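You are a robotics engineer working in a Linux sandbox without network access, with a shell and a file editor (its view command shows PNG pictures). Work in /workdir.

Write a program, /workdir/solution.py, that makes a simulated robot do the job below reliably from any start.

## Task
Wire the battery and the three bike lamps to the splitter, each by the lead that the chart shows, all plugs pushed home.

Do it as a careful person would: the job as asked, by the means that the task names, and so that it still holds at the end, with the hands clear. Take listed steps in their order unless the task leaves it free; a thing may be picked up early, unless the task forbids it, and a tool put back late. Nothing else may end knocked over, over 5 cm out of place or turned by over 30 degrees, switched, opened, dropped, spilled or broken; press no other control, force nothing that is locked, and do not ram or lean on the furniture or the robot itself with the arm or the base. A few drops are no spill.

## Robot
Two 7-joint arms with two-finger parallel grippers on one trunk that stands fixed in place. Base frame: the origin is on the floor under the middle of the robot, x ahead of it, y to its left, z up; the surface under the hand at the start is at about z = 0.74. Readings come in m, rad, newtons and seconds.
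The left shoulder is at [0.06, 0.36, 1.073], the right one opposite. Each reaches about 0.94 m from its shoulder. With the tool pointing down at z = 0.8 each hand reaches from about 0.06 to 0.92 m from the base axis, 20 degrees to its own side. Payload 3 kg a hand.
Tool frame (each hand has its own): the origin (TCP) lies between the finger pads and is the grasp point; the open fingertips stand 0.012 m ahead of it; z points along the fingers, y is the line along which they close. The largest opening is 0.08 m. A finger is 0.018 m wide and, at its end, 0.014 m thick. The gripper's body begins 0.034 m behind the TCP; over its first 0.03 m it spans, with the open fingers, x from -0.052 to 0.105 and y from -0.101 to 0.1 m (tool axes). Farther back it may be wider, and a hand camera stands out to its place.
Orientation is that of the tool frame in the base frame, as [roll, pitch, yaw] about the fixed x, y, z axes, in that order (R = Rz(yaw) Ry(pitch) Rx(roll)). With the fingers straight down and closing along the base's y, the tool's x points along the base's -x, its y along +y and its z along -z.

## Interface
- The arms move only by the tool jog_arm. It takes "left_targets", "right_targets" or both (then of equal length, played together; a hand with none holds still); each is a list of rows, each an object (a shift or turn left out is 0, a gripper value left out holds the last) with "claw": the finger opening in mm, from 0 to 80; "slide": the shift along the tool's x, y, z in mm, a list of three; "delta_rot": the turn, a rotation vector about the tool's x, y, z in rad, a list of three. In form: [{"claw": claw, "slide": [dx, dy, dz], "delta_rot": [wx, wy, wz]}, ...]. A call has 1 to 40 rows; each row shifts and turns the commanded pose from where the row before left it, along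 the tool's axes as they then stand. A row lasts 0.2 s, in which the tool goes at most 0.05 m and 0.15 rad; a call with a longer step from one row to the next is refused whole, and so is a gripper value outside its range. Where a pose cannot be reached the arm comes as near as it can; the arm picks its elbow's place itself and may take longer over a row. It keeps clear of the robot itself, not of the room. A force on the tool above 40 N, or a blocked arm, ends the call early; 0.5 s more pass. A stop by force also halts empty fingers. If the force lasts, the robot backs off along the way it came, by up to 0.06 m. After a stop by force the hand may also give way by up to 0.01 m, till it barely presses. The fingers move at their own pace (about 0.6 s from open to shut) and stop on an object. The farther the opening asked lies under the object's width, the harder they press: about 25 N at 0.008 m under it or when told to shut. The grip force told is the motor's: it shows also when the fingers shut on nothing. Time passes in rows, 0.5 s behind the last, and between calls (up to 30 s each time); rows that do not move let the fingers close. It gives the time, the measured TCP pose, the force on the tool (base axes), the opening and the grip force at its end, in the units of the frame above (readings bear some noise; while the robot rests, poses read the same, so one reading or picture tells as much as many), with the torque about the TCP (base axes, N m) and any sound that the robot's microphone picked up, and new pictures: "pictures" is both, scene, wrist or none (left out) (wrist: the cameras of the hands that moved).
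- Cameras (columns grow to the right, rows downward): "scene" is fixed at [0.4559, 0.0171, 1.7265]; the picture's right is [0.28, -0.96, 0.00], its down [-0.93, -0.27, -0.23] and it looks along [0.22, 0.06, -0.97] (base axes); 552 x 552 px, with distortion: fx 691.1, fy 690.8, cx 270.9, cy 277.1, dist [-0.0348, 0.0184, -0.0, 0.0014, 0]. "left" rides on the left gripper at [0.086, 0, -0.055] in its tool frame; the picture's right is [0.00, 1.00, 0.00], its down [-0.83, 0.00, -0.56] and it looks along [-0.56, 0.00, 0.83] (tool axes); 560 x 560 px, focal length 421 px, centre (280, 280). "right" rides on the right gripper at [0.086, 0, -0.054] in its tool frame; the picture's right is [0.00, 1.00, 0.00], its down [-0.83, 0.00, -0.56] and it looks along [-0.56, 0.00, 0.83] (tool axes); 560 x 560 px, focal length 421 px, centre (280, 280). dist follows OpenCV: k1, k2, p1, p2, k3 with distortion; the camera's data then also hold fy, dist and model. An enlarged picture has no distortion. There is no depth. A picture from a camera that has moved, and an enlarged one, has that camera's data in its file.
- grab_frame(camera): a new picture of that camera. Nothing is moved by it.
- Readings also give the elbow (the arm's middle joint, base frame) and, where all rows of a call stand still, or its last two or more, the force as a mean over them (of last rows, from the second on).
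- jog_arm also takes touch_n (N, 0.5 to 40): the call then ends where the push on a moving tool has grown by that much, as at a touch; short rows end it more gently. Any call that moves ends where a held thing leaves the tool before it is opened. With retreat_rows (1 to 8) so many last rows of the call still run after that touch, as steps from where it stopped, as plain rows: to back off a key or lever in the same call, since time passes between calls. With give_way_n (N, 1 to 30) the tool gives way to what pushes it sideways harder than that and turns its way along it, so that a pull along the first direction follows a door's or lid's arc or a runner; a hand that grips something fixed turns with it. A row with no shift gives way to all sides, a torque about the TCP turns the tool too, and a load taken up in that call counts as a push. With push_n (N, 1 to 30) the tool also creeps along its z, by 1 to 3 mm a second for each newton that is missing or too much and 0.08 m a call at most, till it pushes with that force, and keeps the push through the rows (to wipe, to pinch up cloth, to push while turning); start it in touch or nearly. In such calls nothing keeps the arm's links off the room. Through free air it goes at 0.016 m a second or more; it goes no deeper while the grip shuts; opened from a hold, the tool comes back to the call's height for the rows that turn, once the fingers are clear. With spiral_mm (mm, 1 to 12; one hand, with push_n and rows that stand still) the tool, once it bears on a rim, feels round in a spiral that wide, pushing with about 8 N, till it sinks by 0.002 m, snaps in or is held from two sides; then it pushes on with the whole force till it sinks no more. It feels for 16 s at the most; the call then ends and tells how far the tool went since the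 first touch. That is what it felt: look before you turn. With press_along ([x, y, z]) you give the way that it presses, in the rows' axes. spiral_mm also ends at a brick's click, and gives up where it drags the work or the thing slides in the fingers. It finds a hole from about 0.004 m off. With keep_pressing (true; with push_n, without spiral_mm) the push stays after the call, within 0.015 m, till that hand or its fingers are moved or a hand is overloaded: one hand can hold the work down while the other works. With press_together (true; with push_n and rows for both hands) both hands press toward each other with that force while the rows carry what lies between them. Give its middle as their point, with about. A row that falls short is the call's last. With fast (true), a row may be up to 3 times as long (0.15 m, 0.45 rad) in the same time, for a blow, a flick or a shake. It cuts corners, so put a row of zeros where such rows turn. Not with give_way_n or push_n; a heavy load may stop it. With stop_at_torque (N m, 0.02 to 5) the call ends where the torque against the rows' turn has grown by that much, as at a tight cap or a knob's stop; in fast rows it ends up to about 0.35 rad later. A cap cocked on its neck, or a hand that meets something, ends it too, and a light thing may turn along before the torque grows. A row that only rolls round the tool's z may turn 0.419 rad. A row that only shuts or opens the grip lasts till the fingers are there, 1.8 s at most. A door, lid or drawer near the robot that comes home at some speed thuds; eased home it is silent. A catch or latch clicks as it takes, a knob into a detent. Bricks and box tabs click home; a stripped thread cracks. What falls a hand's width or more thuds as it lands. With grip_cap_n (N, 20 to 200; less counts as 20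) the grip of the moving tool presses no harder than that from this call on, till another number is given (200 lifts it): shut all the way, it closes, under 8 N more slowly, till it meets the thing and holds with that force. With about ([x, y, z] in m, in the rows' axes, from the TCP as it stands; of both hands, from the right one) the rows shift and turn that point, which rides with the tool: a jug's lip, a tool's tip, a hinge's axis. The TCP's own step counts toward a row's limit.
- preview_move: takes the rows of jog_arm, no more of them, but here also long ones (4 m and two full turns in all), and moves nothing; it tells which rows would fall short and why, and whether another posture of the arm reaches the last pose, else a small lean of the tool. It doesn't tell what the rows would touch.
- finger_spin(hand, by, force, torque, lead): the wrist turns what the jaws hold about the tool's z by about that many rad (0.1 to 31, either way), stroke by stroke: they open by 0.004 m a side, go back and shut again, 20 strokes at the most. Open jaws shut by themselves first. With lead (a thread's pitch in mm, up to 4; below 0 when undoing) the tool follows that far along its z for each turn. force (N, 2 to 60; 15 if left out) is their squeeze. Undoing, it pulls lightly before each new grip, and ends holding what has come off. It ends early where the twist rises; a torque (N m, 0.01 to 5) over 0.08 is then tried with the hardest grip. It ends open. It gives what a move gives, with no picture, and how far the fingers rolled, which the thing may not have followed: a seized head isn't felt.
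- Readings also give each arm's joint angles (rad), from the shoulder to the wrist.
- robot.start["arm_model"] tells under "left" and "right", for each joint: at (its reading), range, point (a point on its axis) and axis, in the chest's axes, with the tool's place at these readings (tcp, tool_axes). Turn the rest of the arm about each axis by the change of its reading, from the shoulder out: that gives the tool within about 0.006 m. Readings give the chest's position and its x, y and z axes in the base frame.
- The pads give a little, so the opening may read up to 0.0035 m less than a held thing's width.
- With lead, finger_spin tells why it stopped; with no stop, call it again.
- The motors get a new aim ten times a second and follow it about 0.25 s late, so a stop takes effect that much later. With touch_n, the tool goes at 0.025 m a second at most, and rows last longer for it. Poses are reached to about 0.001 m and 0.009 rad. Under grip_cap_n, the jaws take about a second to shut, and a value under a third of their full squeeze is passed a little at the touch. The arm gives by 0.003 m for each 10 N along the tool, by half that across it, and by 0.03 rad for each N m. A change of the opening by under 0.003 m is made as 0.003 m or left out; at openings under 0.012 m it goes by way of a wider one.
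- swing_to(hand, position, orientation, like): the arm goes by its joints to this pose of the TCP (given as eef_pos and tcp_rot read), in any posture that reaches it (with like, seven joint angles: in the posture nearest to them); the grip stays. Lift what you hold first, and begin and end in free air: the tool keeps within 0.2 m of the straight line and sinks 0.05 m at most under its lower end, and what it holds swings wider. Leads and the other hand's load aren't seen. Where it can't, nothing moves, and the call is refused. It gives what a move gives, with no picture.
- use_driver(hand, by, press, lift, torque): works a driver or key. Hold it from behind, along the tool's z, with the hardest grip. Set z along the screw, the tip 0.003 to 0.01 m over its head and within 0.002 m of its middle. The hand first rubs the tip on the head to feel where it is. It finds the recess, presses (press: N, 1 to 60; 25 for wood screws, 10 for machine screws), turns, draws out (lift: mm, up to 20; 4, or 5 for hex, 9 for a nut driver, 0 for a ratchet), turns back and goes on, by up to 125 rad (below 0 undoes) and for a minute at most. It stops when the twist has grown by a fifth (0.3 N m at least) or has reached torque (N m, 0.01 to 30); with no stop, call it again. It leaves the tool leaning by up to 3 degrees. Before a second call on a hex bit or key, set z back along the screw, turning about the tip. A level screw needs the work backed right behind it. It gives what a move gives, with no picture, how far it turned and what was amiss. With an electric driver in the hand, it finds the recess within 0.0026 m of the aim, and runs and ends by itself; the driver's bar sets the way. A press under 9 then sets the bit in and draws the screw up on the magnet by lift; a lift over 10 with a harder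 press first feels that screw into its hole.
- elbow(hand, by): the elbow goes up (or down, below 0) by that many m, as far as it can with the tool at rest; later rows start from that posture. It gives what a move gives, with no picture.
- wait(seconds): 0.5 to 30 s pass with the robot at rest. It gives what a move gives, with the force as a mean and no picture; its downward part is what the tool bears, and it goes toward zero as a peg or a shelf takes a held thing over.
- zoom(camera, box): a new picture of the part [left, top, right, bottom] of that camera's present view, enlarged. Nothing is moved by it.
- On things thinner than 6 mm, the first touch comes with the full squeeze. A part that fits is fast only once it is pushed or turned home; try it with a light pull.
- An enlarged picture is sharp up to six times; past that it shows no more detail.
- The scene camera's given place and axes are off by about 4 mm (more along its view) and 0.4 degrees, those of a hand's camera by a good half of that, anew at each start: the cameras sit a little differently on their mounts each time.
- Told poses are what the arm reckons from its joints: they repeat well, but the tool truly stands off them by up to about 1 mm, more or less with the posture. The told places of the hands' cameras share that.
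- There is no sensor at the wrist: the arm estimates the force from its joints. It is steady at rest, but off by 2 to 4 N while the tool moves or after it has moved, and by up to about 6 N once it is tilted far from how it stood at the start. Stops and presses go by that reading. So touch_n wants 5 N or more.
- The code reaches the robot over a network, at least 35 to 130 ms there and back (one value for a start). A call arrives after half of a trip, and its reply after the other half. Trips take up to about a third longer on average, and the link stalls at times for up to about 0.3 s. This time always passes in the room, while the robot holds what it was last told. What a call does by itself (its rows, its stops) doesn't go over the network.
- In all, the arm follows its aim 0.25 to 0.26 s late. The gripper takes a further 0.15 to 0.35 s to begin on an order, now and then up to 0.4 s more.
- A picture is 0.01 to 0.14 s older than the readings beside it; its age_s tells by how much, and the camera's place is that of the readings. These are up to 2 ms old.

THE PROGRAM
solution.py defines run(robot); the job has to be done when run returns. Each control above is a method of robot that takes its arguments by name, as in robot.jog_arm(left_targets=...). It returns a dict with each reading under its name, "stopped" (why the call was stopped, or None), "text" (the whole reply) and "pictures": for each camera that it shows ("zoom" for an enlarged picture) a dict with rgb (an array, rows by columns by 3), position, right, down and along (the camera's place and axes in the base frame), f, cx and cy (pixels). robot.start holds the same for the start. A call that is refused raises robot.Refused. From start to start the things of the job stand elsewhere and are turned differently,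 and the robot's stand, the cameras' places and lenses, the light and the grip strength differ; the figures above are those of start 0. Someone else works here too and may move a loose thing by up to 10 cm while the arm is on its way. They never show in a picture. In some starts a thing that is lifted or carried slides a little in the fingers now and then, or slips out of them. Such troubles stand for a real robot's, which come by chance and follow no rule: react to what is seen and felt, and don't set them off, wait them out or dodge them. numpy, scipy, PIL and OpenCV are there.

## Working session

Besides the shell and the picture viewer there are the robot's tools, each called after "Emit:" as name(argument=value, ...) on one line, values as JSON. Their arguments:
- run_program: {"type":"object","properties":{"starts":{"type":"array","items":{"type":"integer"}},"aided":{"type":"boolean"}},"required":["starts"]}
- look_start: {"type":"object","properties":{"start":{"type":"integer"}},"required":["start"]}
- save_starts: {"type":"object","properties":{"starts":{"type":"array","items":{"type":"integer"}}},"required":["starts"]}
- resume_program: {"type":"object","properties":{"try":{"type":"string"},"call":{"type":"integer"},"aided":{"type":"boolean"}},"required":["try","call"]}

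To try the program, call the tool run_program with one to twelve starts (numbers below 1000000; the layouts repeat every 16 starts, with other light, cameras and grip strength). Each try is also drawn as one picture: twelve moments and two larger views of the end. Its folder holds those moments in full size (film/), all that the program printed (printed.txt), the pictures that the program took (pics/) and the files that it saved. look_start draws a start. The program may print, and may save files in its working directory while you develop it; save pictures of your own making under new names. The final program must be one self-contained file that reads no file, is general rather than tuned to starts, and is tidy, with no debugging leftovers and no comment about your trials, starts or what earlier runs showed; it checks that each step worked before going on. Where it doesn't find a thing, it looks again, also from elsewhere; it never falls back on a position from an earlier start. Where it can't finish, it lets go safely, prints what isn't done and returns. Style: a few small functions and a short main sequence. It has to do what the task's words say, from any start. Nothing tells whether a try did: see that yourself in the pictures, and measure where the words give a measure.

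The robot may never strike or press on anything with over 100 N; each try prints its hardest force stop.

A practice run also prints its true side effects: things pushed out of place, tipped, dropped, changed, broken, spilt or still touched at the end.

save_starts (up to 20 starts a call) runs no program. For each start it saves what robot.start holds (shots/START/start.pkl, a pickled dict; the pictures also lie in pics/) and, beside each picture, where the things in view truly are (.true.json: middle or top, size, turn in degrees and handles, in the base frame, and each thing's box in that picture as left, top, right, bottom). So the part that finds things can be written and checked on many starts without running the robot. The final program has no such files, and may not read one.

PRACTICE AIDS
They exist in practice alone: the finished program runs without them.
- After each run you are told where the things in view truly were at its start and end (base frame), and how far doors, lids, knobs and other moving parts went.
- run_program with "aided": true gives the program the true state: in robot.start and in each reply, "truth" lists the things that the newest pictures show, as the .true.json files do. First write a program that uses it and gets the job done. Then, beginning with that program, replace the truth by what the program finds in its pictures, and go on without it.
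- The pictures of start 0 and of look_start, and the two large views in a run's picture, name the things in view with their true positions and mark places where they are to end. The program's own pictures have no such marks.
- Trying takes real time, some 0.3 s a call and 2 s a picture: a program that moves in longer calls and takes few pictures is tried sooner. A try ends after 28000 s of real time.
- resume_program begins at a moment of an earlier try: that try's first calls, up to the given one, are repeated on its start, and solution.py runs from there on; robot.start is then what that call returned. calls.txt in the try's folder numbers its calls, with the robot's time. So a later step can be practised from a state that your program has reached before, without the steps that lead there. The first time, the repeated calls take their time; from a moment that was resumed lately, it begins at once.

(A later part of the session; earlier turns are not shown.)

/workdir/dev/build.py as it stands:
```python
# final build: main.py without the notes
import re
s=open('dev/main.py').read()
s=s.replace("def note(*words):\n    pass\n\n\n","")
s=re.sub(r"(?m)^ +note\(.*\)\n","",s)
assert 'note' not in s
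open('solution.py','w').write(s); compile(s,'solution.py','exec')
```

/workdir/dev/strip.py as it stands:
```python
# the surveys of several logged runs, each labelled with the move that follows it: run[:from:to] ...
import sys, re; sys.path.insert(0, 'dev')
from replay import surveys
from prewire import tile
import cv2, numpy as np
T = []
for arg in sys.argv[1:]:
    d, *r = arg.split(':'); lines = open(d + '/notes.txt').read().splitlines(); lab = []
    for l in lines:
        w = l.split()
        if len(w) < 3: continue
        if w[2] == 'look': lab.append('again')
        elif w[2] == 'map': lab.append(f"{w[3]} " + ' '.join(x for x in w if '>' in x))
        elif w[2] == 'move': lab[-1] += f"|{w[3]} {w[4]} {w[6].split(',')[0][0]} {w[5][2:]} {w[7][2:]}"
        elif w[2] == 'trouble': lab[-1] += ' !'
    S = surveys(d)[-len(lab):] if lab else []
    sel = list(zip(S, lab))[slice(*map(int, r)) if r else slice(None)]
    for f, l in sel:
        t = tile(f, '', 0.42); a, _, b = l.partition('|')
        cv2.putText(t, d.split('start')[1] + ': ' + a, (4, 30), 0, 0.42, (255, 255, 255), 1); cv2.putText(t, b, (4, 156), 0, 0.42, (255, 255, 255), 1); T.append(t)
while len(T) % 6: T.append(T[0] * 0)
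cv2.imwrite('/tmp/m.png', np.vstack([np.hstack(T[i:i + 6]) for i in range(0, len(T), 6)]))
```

Emit:
run_program(starts=[258,274,290,306,259,275,265,281,256,263])

```text
start 258: the program ran to its end; ended at 613 s after 273 calls; force stops 0; side effects: none; picture: runs/069_start258/film.png
truly, at the start (base frame, m): blue lead middle [0.577, -0.024, 0.744]; blue plug middle [0.57, 0.178, 0.747], turned 1.0 degrees; blue plug middle [0.58, -0.226, 0.746], turned -179.0 degrees; red lead middle [0.563, 0.044, 0.743]; red plug middle [0.595, 0.243, 0.746], turned -8.0 degrees; red plug middle [0.534, -0.156, 0.746], turned 171.0 degrees; white lead middle [0.482, -0.076, 0.744]; white plug middle [0.442, 0.12, 0.746], turned 7.0 degrees; white plug middle [0.518, -0.274, 0.746], turned -170.0 degrees; yellow lead middle [0.496, 0.033, 0.743]; yellow plug middle [0.507, 0.235, 0.746], turned -5.0 degrees; yellow plug middle [0.473, -0.167, 0.746], turned 172.0 degrees; pedal platform middle [0.627, 0.41, 0.81], turned -90.0 degrees; spindle nut middle [0.544, 0.44, 0.763], turned -90.0 degrees; wiring chart middle [0.831, 0.003, 0.873], turned -91.0 degrees
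truly, at the end (base frame, m): blue lead middle [0.495, -0.126, 0.764]; blue plug middle [0.599, -0.077, 0.782], turned 91.0 degrees; blue plug middle [0.599, -0.153, 0.782], turned -91.0 degrees; red lead middle [0.503, 0.085, 0.76]; red plug middle [0.599, 0.192, 0.782], turned -93.0 degrees; red plug middle [0.599, -0.001, 0.782], turned -89.0 degrees; white lead middle [0.501, -0.133, 0.77]; white plug middle [0.599, -0.039, 0.782], turned -90.0 degrees; white plug middle [0.599, -0.232, 0.782], turned -90.0 degrees; yellow lead middle [0.495, 0.064, 0.762]; yellow plug middle [0.599, 0.108, 0.782], turned -90.0 degrees; yellow plug middle [0.599, 0.037, 0.782], turned -90.0 degrees; pedal platform middle [0.627, 0.41, 0.81], turned -90.0 degrees; wiring chart middle [0.831, 0.003, 0.873], turned -91.0 degrees
All eight plugs are home.

start 274: the program ran to its end; ended at 638 s after 266 calls; force stops 0; side effects: none; picture: runs/069_start274/film.png
truly, at the start (base frame, m): blue lead middle [0.577, -0.023, 0.744]; blue plug middle [0.57, 0.179, 0.747], turned 1.0 degrees; blue plug middle [0.58, -0.225, 0.746], turned -179.0 degrees; red lead middle [0.563, 0.044, 0.743]; red plug middle [0.595, 0.243, 0.746], turned -8.0 degrees; red plug middle [0.535, -0.156, 0.746], turned 171.0 degrees; white lead middle [0.482, -0.076, 0.744]; white plug middle [0.442, 0.12, 0.746], turned 7.0 degrees; white plug middle [0.518, -0.274, 0.746], turned -170.0 degrees; yellow lead middle [0.496, 0.034, 0.743]; yellow plug middle [0.507, 0.235, 0.746], turned -5.0 degrees; yellow plug middle [0.473, -0.167, 0.746], turned 172.0 degrees; pedal platform middle [0.627, 0.41, 0.81], turned -90.0 degrees; wiring chart middle [0.831, 0.003, 0.873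], turned -91.0 degrees; spindle nut middle [0.544, 0.44, 0.763], turned -90.0 degrees
truly, at the end (base frame, m): blue lead middle [0.493, -0.108, 0.763]; blue plug middle [0.599, -0.077, 0.782], turned -90.0 degrees; blue plug middle [0.599, -0.153, 0.782], turned -90.0 degrees; red lead middle [0.502, 0.091, 0.761]; red plug middle [0.599, 0.192, 0.782], turned -92.0 degrees; red plug middle [0.599, -0.001, 0.782], turned -91.0 degrees; white lead middle [0.501, -0.136, 0.768]; white plug middle [0.599, -0.039, 0.782], turned -90.0 degrees; white plug middle [0.599, -0.232, 0.782], turned -91.0 degrees; yellow lead middle [0.495, 0.065, 0.762]; yellow plug middle [0.599, 0.108, 0.782], turned -90.0 degrees; yellow plug middle [0.599, 0.037, 0.782], turned -90.0 degrees; pedal platform middle [0.627, 0.41, 0.81], turned -90.0 degrees; spindle nut middle [0.544, 0.44, 0.763], turned -90.0 degrees; wiring chart middle [0.831, 0.003, 0.873], turned -91.0 degrees
All eight plugs are home.

start 290: the program ran to its end; ended at 632 s after 281 calls; force stops 0; side effects: none; picture: runs/069_start290/film.png
truly, at the start (base frame, m): blue lead middle [0.577, -0.023, 0.744]; blue plug middle [0.57, 0.179, 0.747], turned 1.0 degrees; blue plug middle [0.58, -0.225, 0.746], turned -179.0 degrees; red lead middle [0.563, 0.044, 0.743]; red plug middle [0.595, 0.243, 0.746], turned -8.0 degrees; red plug middle [0.535, -0.156, 0.746], turned 171.0 degrees; white lead middle [0.482, -0.076, 0.744]; white plug middle [0.442, 0.12, 0.746], turned 7.0 degrees; white plug middle [0.518, -0.274, 0.746], turned -170.0 degrees; yellow lead middle [0.496, 0.034, 0.743]; yellow plug middle [0.507, 0.235, 0.746], turned -5.0 degrees; yellow plug middle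 [0.473, -0.167, 0.746], turned 172.0 degrees; wiring chart middle [0.831, 0.003, 0.873], turned -91.0 degrees; pedal platform middle [0.627, 0.41, 0.81], turned -90.0 degrees
truly, at the end (base frame, m): blue lead middle [0.495, -0.119, 0.765]; blue plug middle [0.599, -0.077, 0.782], turned 91.0 degrees; blue plug middle [0.599, -0.153, 0.782], turned 91.0 degrees; red lead middle [0.503, 0.093, 0.76]; red plug middle [0.599, 0.192, 0.782], turned -90.0 degrees; red plug middle [0.599, -0.001, 0.782], turned -90.0 degrees; white lead middle [0.502, -0.134, 0.768]; white plug middle [0.599, -0.039, 0.782], turned -90.0 degrees; white plug middle [0.599, -0.232, 0.782], turned -90.0 degrees; yellow lead middle [0.495, 0.064, 0.762]; yellow plug middle [0.599, 0.108, 0.782], turned -90.0 degrees; yellow plug middle [0.599, 0.037, 0.782], turned -90.0 degrees; pedal platform middle [0.627, 0.41, 0.81], turned -90.0 degrees; wiring chart middle [0.831, 0.003, 0.873], turned -91.0 degrees
Trying again: the fingers came down on something
Trying again: the fingers came down on something
All eight plugs are home.

start 306: the program ran to its end; ended at 625 s after 269 calls; force stops 0; side effects: none; picture: runs/069_start306/film.png
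truly, at the start (base frame, m): blue lead middle [0.577, -0.024, 0.744]; blue plug middle [0.57, 0.178, 0.747], turned 1.0 degrees; blue plug middle [0.58, -0.226, 0.746], turned -179.0 degrees; red lead middle [0.563, 0.044, 0.743]; red plug middle [0.595, 0.243, 0.746], turned -8.0 degrees; red plug middle [0.534, -0.156, 0.746], turned 171.0 degrees; white lead middle [0.482, -0.076, 0.744]; white plug middle [0.442, 0.12, 0.746], turned 7.0 degrees; white plug middle [0.518, -0.274, 0.746], turned -170.0 degrees; yellow lead middle [0.496, 0.033, 0.743]; yellow plug middle [0.507, 0.235, 0.746], turned -5.0 degrees; yellow plug middle [0.473, -0.167, 0.746], turned 172.0 degrees; pedal platform middle [0.627, 0.41, 0.81], turned -90.0 degrees; spindle nut middle [0.544, 0.44, 0.763], turned -90.0 degrees; orange t-shirt middle [0.527, -0.628, 0.742], its own corners (two of the hem, then the upper outer ends) [[0.758, -0.795, 0.742], [0.758, -0.462, 0.742], [0.412, -0.376, 0.743], [0.412, -0.88, 0.743]], the middle of its top edge [0.324, -0.628, 0.742], 100% lying open
truly, at the end (base frame, m): blue lead middle [0.494, -0.107, 0.763]; blue plug middle [0.599, -0.077, 0.782], turned -90.0 degrees; blue plug middle [0.599, -0.153, 0.782], turned -90.0 degrees; red lead middle [0.502, 0.094, 0.764]; red plug middle [0.599, 0.192, 0.782], turned 89.0 degrees; red plug middle [0.599, -0.001, 0.782], turned 90.0 degrees; white lead middle [0.502, -0.136, 0.767]; white plug middle [0.599, -0.039, 0.782], turned -90.0 degrees; white plug middle [0.599, -0.232, 0.782], turned -90.0 degrees; yellow lead middle [0.495, 0.064, 0.763]; yellow plug middle [0.599, 0.108, 0.782], turned -90.0 degrees; yellow plug middle [0.599, 0.037, 0.782], turned -90.0 degrees; pedal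 platform middle [0.627, 0.41, 0.81], turned -90.0 degrees; wiring chart middle [0.831, 0.003, 0.873], turned -91.0 degrees
All eight plugs are home.

start 259: the program ran to its end; ended at 618 s after 275 calls; force stops 0; side effects: none; picture: runs/069_start259/film.png
truly, at the start (base frame, m): blue lead middle [0.586, -0.015, 0.743]; blue plug middle [0.592, 0.187, 0.746], turned -2.0 degrees; blue plug middle [0.578, -0.217, 0.746], turned 178.0 degrees; red lead middle [0.548, 0.081, 0.744]; red plug middle [0.572, 0.281, 0.746], turned -1.0 degrees; red plug middle [0.526, -0.12, 0.746], turned 177.0 degrees; white lead middle [0.473, -0.035, 0.743]; white plug middle [0.508, 0.163, 0.746], turned -10.0 degrees; white plug middle [0.438, -0.234, 0.746], turned 170.0 degrees; yellow lead middle [0.551, 0.077, 0.743]; yellow plug middle [0.513, 0.274, 0.746], turned 1.0 degrees; yellow plug middle [0.595, -0.12, 0.747], turned -172.0 degrees; pedal platform middle [0.627, 0.46, 0.81], turned -90.0 degrees; wiring chart middle [0.806, 0.037, 0.873], turned -94.0 degrees; spindle nut middle [0.544, 0.49, 0.763], turned -90.0 degrees
truly, at the end (base frame, m): blue lead middle [0.494, -0.057, 0.762]; blue plug middle [0.599, -0.027, 0.782], turned -90.0 degrees; blue plug middle [0.599, -0.103, 0.782], turned -90.0 degrees; red lead middle [0.502, 0.146, 0.766]; red plug middle [0.599, 0.242, 0.782], turned -90.0 degrees; red plug middle [0.599, 0.049, 0.782], turned -90.0 degrees; white lead middle [0.502, -0.086, 0.767]; white plug middle [0.599, 0.011, 0.782], turned -90.0 degrees; white plug middle [0.599, -0.182, 0.782], turned -90.0 degrees; yellow lead middle [0.495, 0.114, 0.761]; yellow plug middle [0.599, 0.158, 0.782],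 turned -90.0 degrees; yellow plug middle [0.599, 0.087, 0.782], turned -90.0 degrees; pedal platform middle [0.627, 0.46, 0.81], turned -90.0 degrees; wiring chart middle [0.806, 0.037, 0.873], turned -94.0 degrees
All eight plugs are home.

start 275: the program ran to its end; ended at 611 s after 273 calls; force stops 0; side effects: none; picture: runs/069_start275/film.png
truly, at the start (base frame, m): blue lead middle [0.586, -0.015, 0.743]; blue plug middle [0.592, 0.187, 0.746], turned -2.0 degrees; blue plug middle [0.578, -0.216, 0.746], turned 178.0 degrees; red lead middle [0.547, 0.081, 0.744]; red plug middle [0.572, 0.281, 0.746], turned -1.0 degrees; red plug middle [0.526, -0.119, 0.746], turned 177.0 degrees; white lead middle [0.473, -0.035, 0.743]; white plug middle [0.508, 0.164, 0.746], turned -10.0 degrees; white plug middle [0.439, -0.234, 0.746], turned 170.0 degrees; yellow lead middle [0.551, 0.077, 0.743]; yellow plug middle [0.512, 0.274, 0.746], turned 1.0 degrees; yellow plug middle [0.595, -0.12, 0.747], turned -172.0 degrees; pedal platform middle [0.627, 0.46, 0.81], turned -90.0 degrees; spindle nut middle [0.544, 0.49, 0.763], turned -90.0 degrees; wiring chart middle [0.806, 0.038, 0.873], turned -94.0 degrees
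truly, at the end (base frame, m): blue lead middle [0.494, -0.057, 0.762]; blue plug middle [0.599, -0.027, 0.782], turned -90.0 degrees; blue plug middle [0.599, -0.103, 0.782], turned -89.0 degrees; red lead middle [0.502, 0.145, 0.766]; red plug middle [0.599, 0.242, 0.782], turned -89.0 degrees; red plug middle [0.599, 0.049, 0.782], turned -89.0 degrees; white lead middle [0.502, -0.087, 0.767]; white plug middle [0.599, 0.011, 0.782], turned -89.0 degrees; white plug middle [0.599, -0.182, 0.782], turned -90.0 degrees; yellow lead middle [0.494, 0.116, 0.762]; yellow plug middle [0.599, 0.158, 0.782], turned -89.0 degrees; yellow plug middle [0.599, 0.087, 0.782], turned -89.0 degrees; pedal platform middle [0.627, 0.46, 0.81], turned -90.0 degrees; wiring chart middle [0.806, 0.038, 0.873], turned -94.0 degrees
All eight plugs are home.

start 265: the program ran to its end; ended at 679 s after 294 calls; force stops 0; side effects: none; picture: runs/069_start265/film.png
truly, at the start (base frame, m): blue lead middle [0.584, -0.057, 0.743]; blue plug middle [0.566, 0.143, 0.747], turned 17.0 degrees; blue plug middle [0.581, -0.258, 0.746], turned -178.0 degrees; red lead middle [0.575, 0.049, 0.744]; red plug middle [0.583, 0.25, 0.746], turned 0.0 degrees; red plug middle [0.548, -0.15, 0.746], turned 166.0 degrees; white lead middle [0.495, -0.089, 0.743]; white plug middle [0.527, 0.11, 0.746], turned -15.0 degrees; white plug middle [0.478, -0.29, 0.746], turned 175.0 degrees; yellow lead middle [0.488, 0.03, 0.743]; yellow plug middle [0.52, 0.229, 0.747], turned -9.0 degrees; yellow plug middle [0.457, -0.17, 0.747], turned 171.0 degrees; pedal platform middle [0.627, 0.41, 0.81], turned -90.0 degrees; wiring chart middle [0.801, -0.035, 0.873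], turned -86.0 degrees
truly, at the end (base frame, m): blue lead middle [0.494, -0.108, 0.763]; blue plug middle [0.599, -0.077, 0.782], turned -90.0 degrees; blue plug middle [0.599, -0.153, 0.782], turned -90.0 degrees; red lead middle [0.503, 0.095, 0.76]; red plug middle [0.599, 0.192, 0.782], turned -90.0 degrees; red plug middle [0.599, -0.001, 0.782], turned -90.0 degrees; white lead middle [0.502, -0.136, 0.767]; white plug middle [0.599, -0.039, 0.782], turned -90.0 degrees; white plug middle [0.599, -0.232, 0.782], turned -90.0 degrees; yellow lead middle [0.494, 0.065, 0.761]; yellow plug middle [0.599, 0.108, 0.782], turned -90.0 degrees; yellow plug middle [0.598, 0.037, 0.781], turned -89.0 degrees; pedal platform middle [0.627, 0.41, 0.81], turned -90.0 degrees; wiring chart middle [0.801, -0.035, 0.873], turned -86.0 degrees
All eight plugs are home.

start 281: the program ran to its end; ended at 591 s after 267 calls; force stops 0; side effects: none; picture: runs/069_start281/film.png
truly, at the start (base frame, m): blue lead middle [0.584, -0.057, 0.743]; blue plug middle [0.566, 0.143, 0.747], turned 17.0 degrees; blue plug middle [0.581, -0.258, 0.746], turned -178.0 degrees; red lead middle [0.575, 0.049, 0.744]; red plug middle [0.583, 0.25, 0.746], turned 0.0 degrees; red plug middle [0.548, -0.15, 0.746], turned 166.0 degrees; white lead middle [0.495, -0.089, 0.743]; white plug middle [0.527, 0.11, 0.746], turned -15.0 degrees; white plug middle [0.478, -0.29, 0.746], turned 175.0 degrees; yellow lead middle [0.488, 0.03, 0.743]; yellow plug middle [0.52, 0.229, 0.747], turned -9.0 degrees; yellow plug middle [0.457, -0.17, 0.747], turned 171.0 degrees; pedal platform middle [0.627, 0.41, 0.81], turned -90.0 degrees; spindle nut middle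 [0.544, 0.44, 0.763], turned -90.0 degrees; wiring chart middle [0.801, -0.035, 0.873], turned -86.0 degrees
truly, at the end (base frame, m): blue lead middle [0.494, -0.107, 0.762]; blue plug middle [0.599, -0.077, 0.782], turned -90.0 degrees; blue plug middle [0.599, -0.153, 0.782], turned -90.0 degrees; red lead middle [0.502, 0.093, 0.763]; red plug middle [0.599, 0.192, 0.782], turned 90.0 degrees; red plug middle [0.599, -0.001, 0.782], turned 90.0 degrees; white lead middle [0.502, -0.135, 0.767]; white plug middle [0.599, -0.039, 0.782], turned -90.0 degrees; white plug middle [0.599, -0.232, 0.782], turned -90.0 degrees; yellow lead middle [0.494, 0.066, 0.762]; yellow plug middle [0.599, 0.108, 0.782], turned -90.0 degrees; yellow plug middle [0.599, 0.037, 0.782], turned -90.0 degrees; pedal platform middle [0.627, 0.41, 0.81], turned -90.0 degrees; wiring chart middle [0.801, -0.035, 0.873], turned -86.0 degrees
All eight plugs are home.

start 256: the program ran to its end; ended at 659 s after 279 calls; force stops 0; side effects: none; picture: runs/069_start256/film.png
truly, at the start (base frame, m): blue lead middle [0.719, 0.017, 0.743]; blue plug middle [0.73, 0.218, 0.746], turned -3.0 degrees; blue plug middle [0.708, -0.185, 0.746], turned 177.0 degrees; red lead middle [0.698, 0.174, 0.743]; red plug middle [0.704, 0.37, 0.746], turned -16.0 degrees; red plug middle [0.707, -0.026, 0.746], turned 175.0 degrees; white lead middle [0.677, 0.084, 0.744]; white plug middle [0.742, 0.272, 0.746], turned -31.0 degrees; white plug middle [0.659, -0.114, 0.746], turned -178.0 degrees; yellow lead middle [0.612, 0.077, 0.743]; yellow plug middle [0.611, 0.279, 0.746], turned 0.0 degrees; yellow plug middle [0.612, -0.124, 0.746], turned -180.0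 degrees
truly, at the end (base frame, m): blue lead middle [0.644, -0.009, 0.762]; blue plug middle [0.749, 0.023, 0.782], turned -90.0 degrees; blue plug middle [0.749, -0.053, 0.782], turned -90.0 degrees; red lead middle [0.654, 0.195, 0.76]; red plug middle [0.749, 0.292, 0.782], turned -90.0 degrees; red plug middle [0.749, 0.099, 0.782], turned -89.0 degrees; white lead middle [0.652, -0.035, 0.766]; white plug middle [0.749, 0.061, 0.782], turned -90.0 degrees; white plug middle [0.749, -0.132, 0.782], turned -90.0 degrees; yellow lead middle [0.645, 0.164, 0.762]; yellow plug middle [0.749, 0.208, 0.782], turned -90.0 degrees; yellow plug middle [0.749, 0.137, 0.782], turned -89.0 degrees; pedal platform middle [0.777, 0.51, 0.81], turned -90.0 degrees; wiring chart middle [0.948, 0.034, 0.873], turned -96.0 degrees
All eight plugs are home.

start 263: the program ran to its end; ended at 681 s after 291 calls; force stops 0; side effects: none; picture: runs/069_start263/film.png
truly, at the start (base frame, m): blue lead middle [0.638, -0.035, 0.743]; blue plug middle [0.638, 0.166, 0.746], turned 0.0 degrees; blue plug middle [0.638, -0.237, 0.746], turned 180.0 degrees; red lead middle [0.55, -0.006, 0.744]; red plug middle [0.559, 0.195, 0.746], turned 6.0 degrees; red plug middle [0.563, -0.203, 0.746], turned -159.0 degrees; white lead middle [0.598, -0.137, 0.743]; white plug middle [0.603, 0.065, 0.746], turned -1.0 degrees; white plug middle [0.594, -0.339, 0.746], turned 180.0 degrees; yellow lead middle [0.569, -0.071, 0.744]; yellow plug middle [0.541, 0.129, 0.746], turned -1.0 degrees; yellow plug middle [0.611, -0.268, 0.747], turned -172.0 degrees; pedal platform middle [0.677, 0.36, 0.81], turned -90.0 degrees; spindle nut middle [0.594,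 0.39, 0.763], turned -90.0 degrees
truly, at the end (base frame, m): blue lead middle [0.544, -0.155, 0.763]; blue plug middle [0.649, -0.127, 0.782], turned -91.0 degrees; blue plug middle [0.649, -0.203, 0.782], turned -90.0 degrees; red lead middle [0.551, 0.045, 0.769]; red plug middle [0.649, 0.142, 0.782], turned 90.0 degrees; red plug middle [0.649, -0.051, 0.782], turned 89.0 degrees; white lead middle [0.551, -0.18, 0.767]; white plug middle [0.649, -0.089, 0.782], turned -90.0 degrees; white plug middle [0.649, -0.282, 0.783], turned -94.0 degrees; yellow lead middle [0.545, 0.015, 0.762]; yellow plug middle [0.649, 0.058, 0.782], turned -90.0 degrees; yellow plug middle [0.649, -0.013, 0.782], turned -90.0 degrees; pedal platform middle [0.677, 0.36, 0.81], turned -90.0 degrees; spindle nut middle [0.594, 0.39, 0.763], turned -90.0 degrees; wiring chart middle [0.868, -0.076, 0.873], turned -86.0 degrees
All eight plugs are home.
```

```bash
cd /workdir && echo 265; grep -n "move plug_in\|pushed\|tight\|again\|trouble" runs/069_start265/notes.txt | cut -c1-170; echo 263; grep -n "move plug_in\|pushed\|tight\|again\|trouble" runs/069_start263/notes.txt | cut -c1-170 | tail -45
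```

```text
265
62:[300s #113] move plug_in R c=-0.04 b(-109,176,89) at(-109,174,89) to(0,-57)
68:[320s #120] pushed 24 [ 13.2   0.5  -0.4   0.5 -28.3] True  it sank and bears again, or is held fro
69:[325s #124] tight [-0.  -0.1  0.   2.  -2. ] ): the force on the tool changed by as muc
71:[331s #127] move plug_in R c=-0.04 b(-120,-225,-70) at(-121,-223,-70) to(0,-133)
77:[350s #134] pushed 24 [ 11.3   0.8  -0.6   3.4 -32.7] True  it sank and bears again, or is held fro
78:[356s #138] tight [ 0.1  0.2  0.1 -2.  -7. ] ): the force on the tool changed by as muc
80:[361s #141] move plug_in R c=-0.04 r(-155,-180,-89) at(-155,-178,-89) to(0,19)
87:[385s #149] pushed 24 [ 13.    0.   -0.7   0.4 -37. ] True  it sank and bears again, or is held fro
88:[391s #153] tight [0. 0. 0. 0. 0.] ): the force on the tool changed by as muc
90:[395s #156] move plug_in L c=-0.04 r(-155,217,78) at(-155,215,78) to(0,212)
96:[414s #163] pushed 24 [ 11.8   0.    0.4  -4.8 -33.3] True it sank and bears again, or is held from
97:[420s #167] tight [ 0.   0.   0.1 -3.  -6. ] : the force on the tool changed by as much
99:[426s #170] move plug_in R c=-0.04 w(-189,179,90) at(-189,177,90) to(0,-19)
105:[446s #177] pushed 24 [ 12.2   0.5  -0.3  -5.7 -27.8] True  it sank and bears again, or is held fro
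106:[452s #181] tight [ 0.  0.  0. -1.  1.] ): the force on the tool changed by as muc
108:[457s #184] move plug_in R c=-0.04 w(-188,-219,-79) at(-189,-217,-79) to(0,-212)
114:[480s #191] pushed 24 [  8.3   0.3   1.2   0.8 -38.8] False  it sank and bears again, or is held fro
117:[488s #194] pushed 26 [ 13.1   0.3  -1.    0.1 -25. ] True  it sank and bears again, or is held fro
118:[494s #198] tight [ 0.1 -0.1  0.   0.   0. ] ): the force on the tool changed by as muc
120:[499s #201] move plug_in L c=-0.04 y(-219,-179,-92) at(-219,-177,-92) to(0,57)
126:[520s #208] pushed 24 [ 9.2  0.1 -1.5  1.1 98.6] True it sank and bears again, or is held from
127:[525s #212] tight [ 0.2 -0.2  0.1  2.  -5. ] : the force on the tool changed by as much
129:[530s #215] move plug_in L c=-0.04 y(-226,234,60) at(-227,232,60) to(0,128)
135:[549s #222] pushed 24 [ 11.3  -0.    0.3   2.2 -26.2] True it sank and bears again, or is held from
136:[555s #226] tight [ 0.1 -0.   0.  -1.   0. ] : the force on the tool changed by as much
138:[561s #229] again TAIL
139:[574s #235] tight [ 0.1 -0.   0.  -2.  -2. ] ): the force on the tool changed by as muc
140:[576s #237] again tail lamp
141:[589s #243] tight [-0.  -0.2  0.1 -2.  -4. ] : the force on the tool changed by as much
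142:[591s #245] again battery
143:[602s #251] tight [ 0.1 -0.1  0.  -0.  -2. ] : the force on the tool changed by as much
144:[605s #253] again helmet lamp
145:[618s #259] tight [ 0.2  0.1  0.1 -2.  -5. ] d): the force on the tool changed by as mu
146:[620s #261] again bar lamp
147:[632s #267] tight [ 0.2  0.1  0.1 -0.  -6. ] d): the force on the tool changed by as mu
148:[634s #269] again BAR
149:[645s #275] tight [ 0.1 -0.   0.1 -4.  -4. ] ): the force on the tool changed by as muc
150:[648s #277] again HELMET
151:[659s #283] tight [ 0.1  0.2  0.1  0.  -5. ] d): the force on the tool changed by as mu
152:[661s #285] again IN
153:[673s #291] tight [ 0.2 -0.   0.1 -3.  -5. ] ): the force on the tool changed by as muc
263
61:[316s #114] move plug_in R c=-0.04 b(-120,181,91) at(-120,179,91) to(0,-57)
67:[335s #121] pushed 24 [ 12.5   0.6  -1.   -3.9 -29.6] True  it sank and bears again, or is held fro
68:[341s #125] tight [ 0.1  0.2  0.1 -1.  -4. ] ): the force on the tool changed by as muc
70:[347s #128] move plug_in R c=-0.04 b(-122,-222,-77) at(-122,-220,-77) to(0,-133)
76:[367s #135] pushed 24 [ 13.   -0.3  -1.5   7.4 -24.7] True  it sank and bears again, or is held fro
77:[373s #139] tight [ 0.1 -0.1  0.1  2.  -7. ] ): the force on the tool changed by as muc
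79:[377s #142] move plug_in R c=-0.04 w(-155,225,90) at(-155,223,90) to(0,-19)
85:[398s #149] pushed 24 [ 12.    0.2  -0.4  -5.  -24.6] True  it sank and bears again, or is held fro
86:[404s #153] tight [ 0.1  0.   0.1 -0.2 -7. ] ): the force on the tool changed by as muc
88:[408s #156] move plug_in R c=-0.04 w(-157,-184,-82) at(-157,-182,-82) to(0,-212)
94:[428s #163] pushed 24 [ 13.2  -0.6  -0.9  -3.1 -31.3] True  it sank and bears again, or is held fro
95:[434s #167] tight [ 0.   0.   0.1  1.  -5. ] ): the force on the tool changed by as muc
97:[438s #170] move plug_in R c=-0.04 y(-197,-223,-87) at(-197,-221,-87) to(0,57)
103:[459s #177] pushed 24 [ 11.6  -0.4  -0.5   3.1 -26.3] True  it sank and bears again, or is held fro
104:[465s #181] tight [ 0.1  0.   0.1 -0.2 -4. ] ): the force on the tool changed by as muc
106:[470s #184] move plug_in L c=-0.04 y(-188,190,76) at(-189,188,76) to(0,128)
112:[489s #191] pushed 24 [ 12.7   0.2  -1.2  -0.4 -26.4] True it sank and bears again, or is held from
113:[494s #195] tight [ 0.1  0.1  0.1 -0.  -6. ] : the force on the tool changed by as much
115:[500s #198] move plug_in R c=-0.04 r(-223,-179,-89) at(-223,-177,-89) to(0,19)
121:[521s #205] pushed 24 [  9.9   0.    0.3   3.7 -41.6] True  it sank and bears again, or is held fro
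122:[527s #209] tight [ 0.1  0.   0.2 -0.8 -9. ] ): the force on the tool changed by as muc
124:[532s #212] move plug_in L c=-0.04 r(-220,223,73) at(-221,221,73) to(0,212)
130:[554s #219] pushed 24 [ 12.6   0.4  -1.2 -33.5 -38. ] True it sank and bears again, or is held from
131:[560s #223] tight [ 0.1 -0.1  0.  -2.   0. ] : the force on the tool changed by as much
133:[564s #226] again tail lamp
134:[578s #232] tight [ 0.1  0.   0.1 -1.  -6. ] : the force on the tool changed by as much
135:[580s #234] again battery
136:[592s #240] tight [ 0.1 -0.1  0.1  2.2 -3. ] : the force on the tool changed by as much
137:[594s #242] again helmet lamp
138:[607s #248] tight [ 0.1  0.1  0.1 -0.  -5. ] ): the force on the tool changed by as muc
139:[610s #250] again bar lamp
140:[621s #256] tight [ 0.1  0.1  0.2  2.  -8. ] ): the force on the tool changed by as muc
141:[623s #258] again BAR
142:[634s #264] tight [ 0.1 -0.2  0.1  4.  -5. ] ): the force on the tool changed by as muc
143:[637s #266] again HELMET
144:[648s #272] tight [ 0.1 -0.1  0.   2.   0. ] ): the force on the tool changed by as muc
145:[650s #274] again IN
146:[661s #280] tight [ 0.  -0.1  0.1  1.  -4. ] ): the force on the tool changed by as muc
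147:[664s #282] again TAIL
148:[676s #288] tight [ 0.2  0.   0.1  0.  -4. ] ): the force on the tool changed by as muc
```

```bash
cd /workdir && python dev/strip.py runs/069_start265:-6:99 runs/069_start263:-6:99 runs/069_start290:8:20 runs/069_start258:8:20; cat dev/gapall.py; ls runs/069_start265 | head -40
```

```text
def _side(arms, hand, name, label):
    y = SOCKETS[name]
    yaw = wrist_yaw(hand, -np.pi / 2 * SIDE[hand])
    p = np.array([-0.003, y - 0.03 * SIDE[hand], 0.11, yaw, 0])
    arms.move({hand: [at_height(arms.pose(hand), 0.15), at_height(p, 0.15), p], **aside(hand)}, opening=0.07, look=True)
    v = arms.view(hand); loc = (socket(name) - (0.005, 0, 0) - v.eye) @ v.axes.T; c = v.centre + v.f * loc[:2] / loc[2]
    z = arms.robot.zoom(camera=hand, box=[int(c[0] - 46), int(c[1] - 46), int(c[0] + 46), int(c[1] + 46)])
    cv2.imwrite(f'gap_{label}.png', z['pictures']['zoom']['rgb'][..., ::-1])
def _run(robot):
    arms = Arms(robot)
    plugs = [t for t in robot.start['truth'] if 'plug' in t['name']]
    ys = np.array([t['centre'][1] - SOCKETS[n] for t in plugs for n in CHART[t['name'].split()[0]]])
    y0 = ys[np.argmax([(abs(ys - y) < 0.003).sum() for y in ys])]
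    arms.origin = np.array([np.median([t['centre'][0] for t in plugs]) + 0.013, y0, 0.740])
    for hand, names in (('right', ('helmet lamp', 'bar lamp', 'BAR', 'HELMET')), ('left', ('battery', 'tail lamp', 'TAIL', 'IN'))):
        for name in names:
            with suppress(Trouble):
                _side(arms, hand, name, name.replace(' ', '_'))
calls.txt
film
film.png
log.pkl
map00.png
map01.png
map02.png
map03.png
map04.png
map05.png
map06.png
map07.png
map08.png
map09.png
map10.png
map11.png
map12.png
map13.png
map14.png
map15.png
map16.png
map17.png
map18.png
map19.png
map20.png
map21.png
map22.png
map23.png
notes.txt
pics
printed.txt
solution.py
```

View /tmp/m.png

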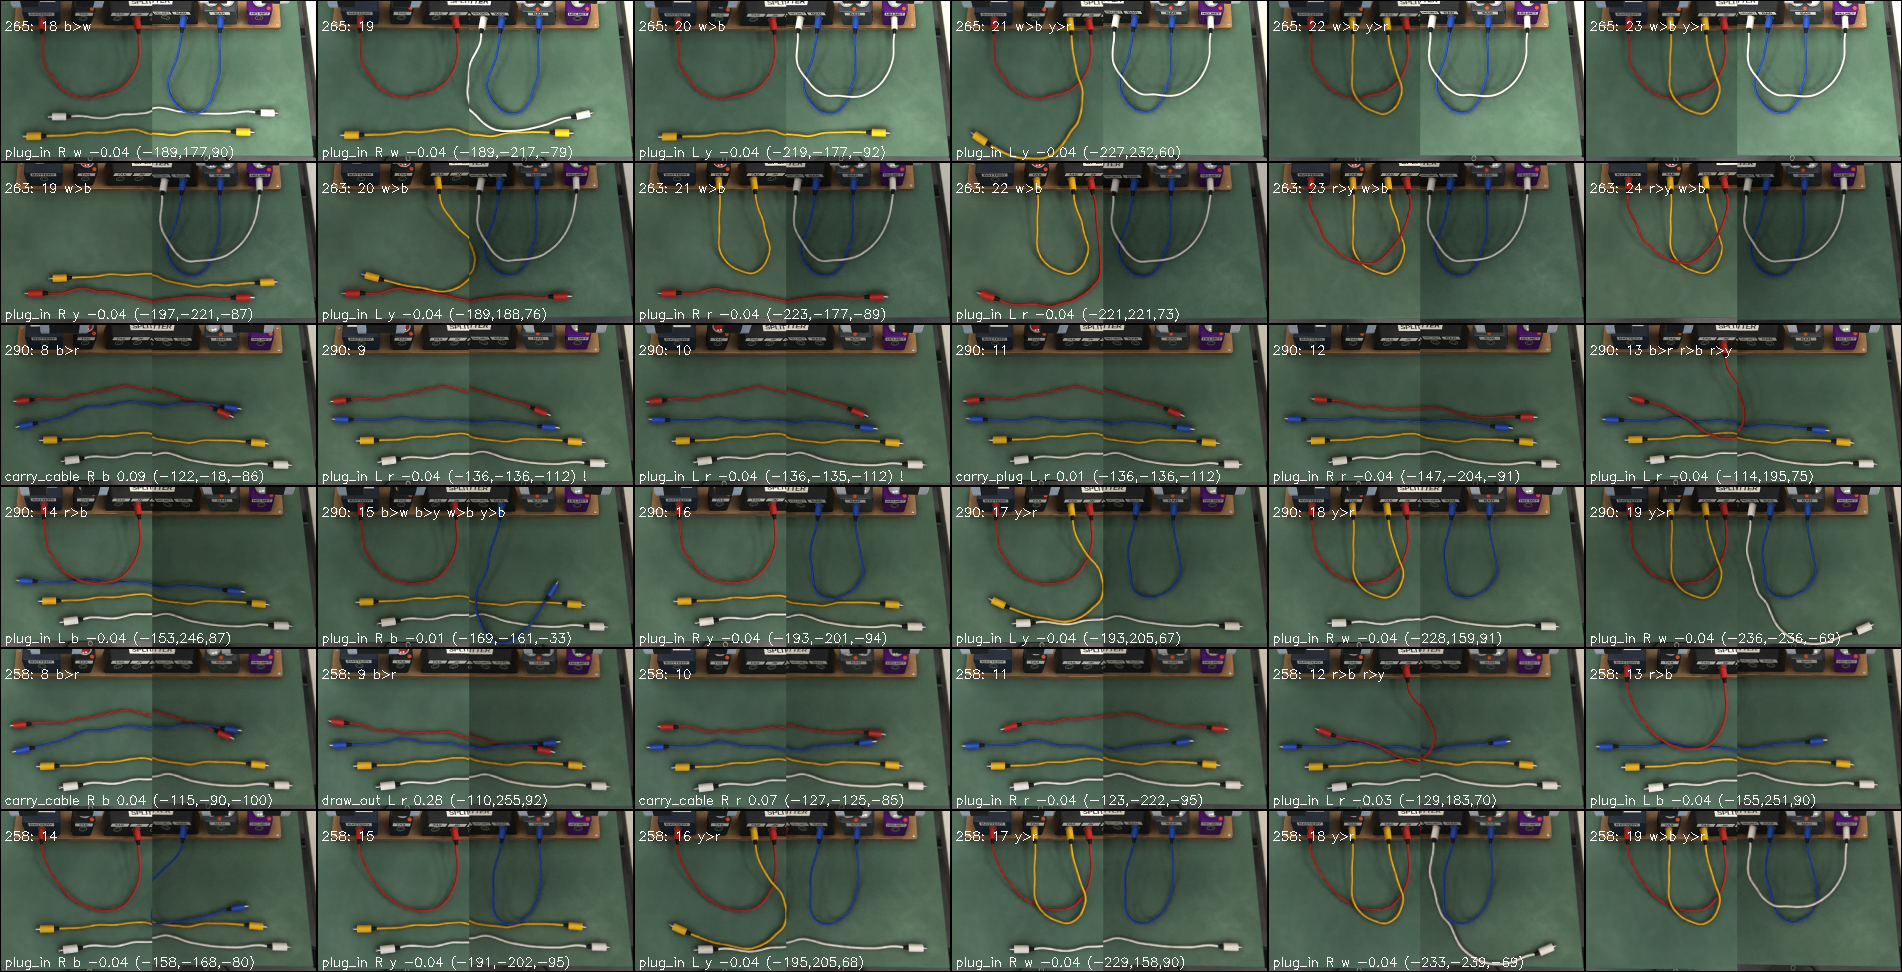

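```bash
cd /workdir && cat >> dev/gapall.py <<'EOF'
    for t in plugs: print(t['name'], np.round(np.array(t['centre']) * 1000, 2), {k: v for k, v in t.items() if k not in ('name', 'centre', 'box')})
EOF
cat dev/main.py dev/dbg.py dev/gapall.py > solution.py
```

```text
(no output)
```

Emit:
resume_program(try="069_start265", call=294, aided=true)

```text
start 265: the program ran to its end; ended at 701 s after 16 calls; force stops 0; side effects: none; picture: runs/070_start265/film.png
truly, at the start (base frame, m): blue lead middle [0.584, -0.057, 0.743]; blue plug middle [0.566, 0.143, 0.747], turned 17.0 degrees; blue plug middle [0.581, -0.258, 0.746], turned -178.0 degrees; red lead middle [0.575, 0.049, 0.744]; red plug middle [0.583, 0.25, 0.746], turned 0.0 degrees; red plug middle [0.548, -0.15, 0.746], turned 166.0 degrees; white lead middle [0.495, -0.089, 0.743]; white plug middle [0.527, 0.11, 0.746], turned -15.0 degrees; white plug middle [0.478, -0.29, 0.746], turned 175.0 degrees; yellow lead middle [0.488, 0.03, 0.743]; yellow plug middle [0.52, 0.229, 0.747], turned -9.0 degrees; yellow plug middle [0.457, -0.17, 0.747], turned 171.0 degrees; pedal platform middle [0.627, 0.41, 0.81], turned -90.0 degrees; wiring chart middle [0.801, -0.035, 0.873], turned -86.0 degrees
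truly, at the end (base frame, m): blue lead middle [0.494, -0.108, 0.763]; blue plug middle [0.599, -0.077, 0.782], turned -90.0 degrees; blue plug middle [0.599, -0.153, 0.782], turned -90.0 degrees; red lead middle [0.503, 0.095, 0.76]; red plug middle [0.599, -0.001, 0.782], turned -90.0 degrees; white lead middle [0.502, -0.136, 0.767]; white plug middle [0.599, -0.039, 0.782], turned -90.0 degrees; white plug middle [0.599, -0.232, 0.782], turned -90.0 degrees; yellow lead middle [0.494, 0.065, 0.761]; yellow plug middle [0.598, 0.037, 0.781], turned -89.0 degrees; wiring chart middle [0.801, -0.035, 0.873], turned -86.0 degrees; orange t-shirt middle [0.527, -0.628, 0.742], its own corners (two of the hem, then the upper outer ends) [[0.759, -0.794, 0.742], [0.759, -0.461, 0.742], [0.412, -0.375, 0.743], [0.412, -0.88, 0.743]], the middle of its top edge [0.324, -0.628, 0.742], 100% lying open; pedal platform middle [0.627, 0.41, 0.81], turned -90.0 degrees
blue plug [599. -77. 782.] {'size': [0.013, 0.013, 0.046], 'yaw': -90.0, 'tilt': 89, 'foot_top_z': [0.775, 0.79]}
blue plug [ 599. -153.  782.] {'size': [0.013, 0.013, 0.046], 'yaw': -90.0, 'tilt': 90, 'foot_top_z': [0.773, 0.791]}
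red plug [599. 192. 782.] {'size': [0.013, 0.013, 0.046], 'yaw': -90.0, 'tilt': 91, 'foot_top_z': [0.773, 0.79]}
red plug [599.  -1. 782.] {'size': [0.013, 0.013, 0.046], 'yaw': -90.0, 'tilt': 91, 'foot_top_z': [0.775, 0.789]}
white plug [599. -39. 782.] {'size': [0.013, 0.013, 0.046], 'yaw': -90.0, 'tilt': 90, 'foot_top_z': [0.775, 0.789]}
white plug [ 599. -232.  782.] {'size': [0.013, 0.013, 0.046], 'yaw': -90.0, 'tilt': 90, 'foot_top_z': [0.774, 0.79]}
yellow plug [599. 108. 782.] {'size': [0.013, 0.013, 0.046], 'yaw': -90.0, 'tilt': 90, 'foot_top_z': [0.774, 0.79]}
yellow plug [598.  37. 781.] {'size': [0.013, 0.013, 0.046], 'yaw': -89.0, 'tilt': 93, 'foot_top_z': [0.773, 0.789]}
```

Emit:
resume_program(try="069_start263", call=291, aided=true)

```text
start 263: the program ran to its end; ended at 701 s after 16 calls; force stops 0; side effects: none; picture: runs/071_start263/film.png
truly, at the start (base frame, m): blue lead middle [0.638, -0.035, 0.743]; blue plug middle [0.638, 0.166, 0.746], turned 0.0 degrees; blue plug middle [0.638, -0.237, 0.746], turned 180.0 degrees; red lead middle [0.55, -0.006, 0.744]; red plug middle [0.559, 0.195, 0.746], turned 6.0 degrees; red plug middle [0.563, -0.203, 0.746], turned -159.0 degrees; white lead middle [0.598, -0.137, 0.743]; white plug middle [0.603, 0.065, 0.746], turned -1.0 degrees; white plug middle [0.594, -0.339, 0.746], turned 180.0 degrees; yellow lead middle [0.569, -0.071, 0.744]; yellow plug middle [0.541, 0.129, 0.746], turned -1.0 degrees; yellow plug middle [0.611, -0.268, 0.747], turned -172.0 degrees; pedal platform middle [0.677, 0.36, 0.81], turned -90.0 degrees; spindle nut middle [0.594, 0.39, 0.763], turned -90.0 degrees
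truly, at the end (base frame, m): blue lead middle [0.544, -0.155, 0.763]; blue plug middle [0.649, -0.127, 0.782], turned -91.0 degrees; blue plug middle [0.649, -0.203, 0.782], turned -90.0 degrees; red lead middle [0.551, 0.045, 0.769]; red plug middle [0.649, -0.051, 0.782], turned 89.0 degrees; white lead middle [0.551, -0.18, 0.767]; white plug middle [0.649, -0.089, 0.782], turned -90.0 degrees; white plug middle [0.649, -0.282, 0.783], turned -94.0 degrees; yellow lead middle [0.545, 0.015, 0.762]; yellow plug middle [0.649, -0.013, 0.782], turned -90.0 degrees; wiring chart middle [0.868, -0.076, 0.873], turned -86.0 degrees; orange t-shirt middle [0.577, -0.678, 0.742], its own corners (two of the hem, then the upper outer ends) [[0.809, -0.844, 0.742], [0.809, -0.511, 0.742], [0.462, -0.425, 0.743], [0.462, -0.93, 0.743]], the middle of its top edge [0.374, -0.678, 0.742], 100% lying open
blue plug [ 649. -127.  782.] {'size': [0.013, 0.013, 0.046], 'yaw': -91.0, 'tilt': 89, 'foot_top_z': [0.775, 0.79]}
blue plug [ 649. -203.  782.] {'size': [0.013, 0.013, 0.046], 'yaw': -90.0, 'tilt': 90, 'foot_top_z': [0.773, 0.791]}
red plug [649. 142. 782.] {'size': [0.013, 0.013, 0.046], 'yaw': 90.0, 'tilt': 89, 'foot_top_z': [0.774, 0.791]}
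red plug [649. -51. 782.] {'size': [0.013, 0.013, 0.046], 'yaw': 89.0, 'tilt': 91, 'foot_top_z': [0.774, 0.79]}
white plug [649. -89. 782.] {'size': [0.013, 0.013, 0.046], 'yaw': -90.0, 'tilt': 90, 'foot_top_z': [0.775, 0.789]}
white plug [ 649. -282.  783.] {'size': [0.013, 0.013, 0.046], 'yaw': -94.0, 'tilt': 88, 'foot_top_z': [0.773, 0.792]}
yellow plug [649.  58. 782.] {'size': [0.013, 0.013, 0.046], 'yaw': -90.0, 'tilt': 90, 'foot_top_z': [0.774, 0.79]}
yellow plug [649. -13. 782.] {'size': [0.013, 0.013, 0.046], 'yaw': -90.0, 'tilt': 90, 'foot_top_z': [0.775, 0.789]}
```

```bash
cd /workdir && python - <<'EOF'
import cv2, numpy as np, glob, os
R=[]
for d in ('runs/070_start265','runs/071_start263'):
    T=[]
    for n in ('battery','tail_lamp','TAIL','IN','HELMET','BAR','bar_lamp','helmet_lamp'):
        f=f'{d}/gap_{n}.png'
        im=cv2.resize(cv2.imread(f),(400,400)) if os.path.exists(f) else np.zeros((400,400,3),np.uint8)
        im=np.clip((im/255.)**0.6*255,0,255).astype(np.uint8)
        cv2.putText(im,d[-3:]+' '+n,(5,20),0,0.6,(0,255,255),1); T.append(im)
    R+= [np.hstack(T[:4]),np.hstack(T[4:])]
cv2.imwrite('/tmp/m.png',np.vstack(R))
EOF
python dev/build.py
```

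```text
(no output)
```

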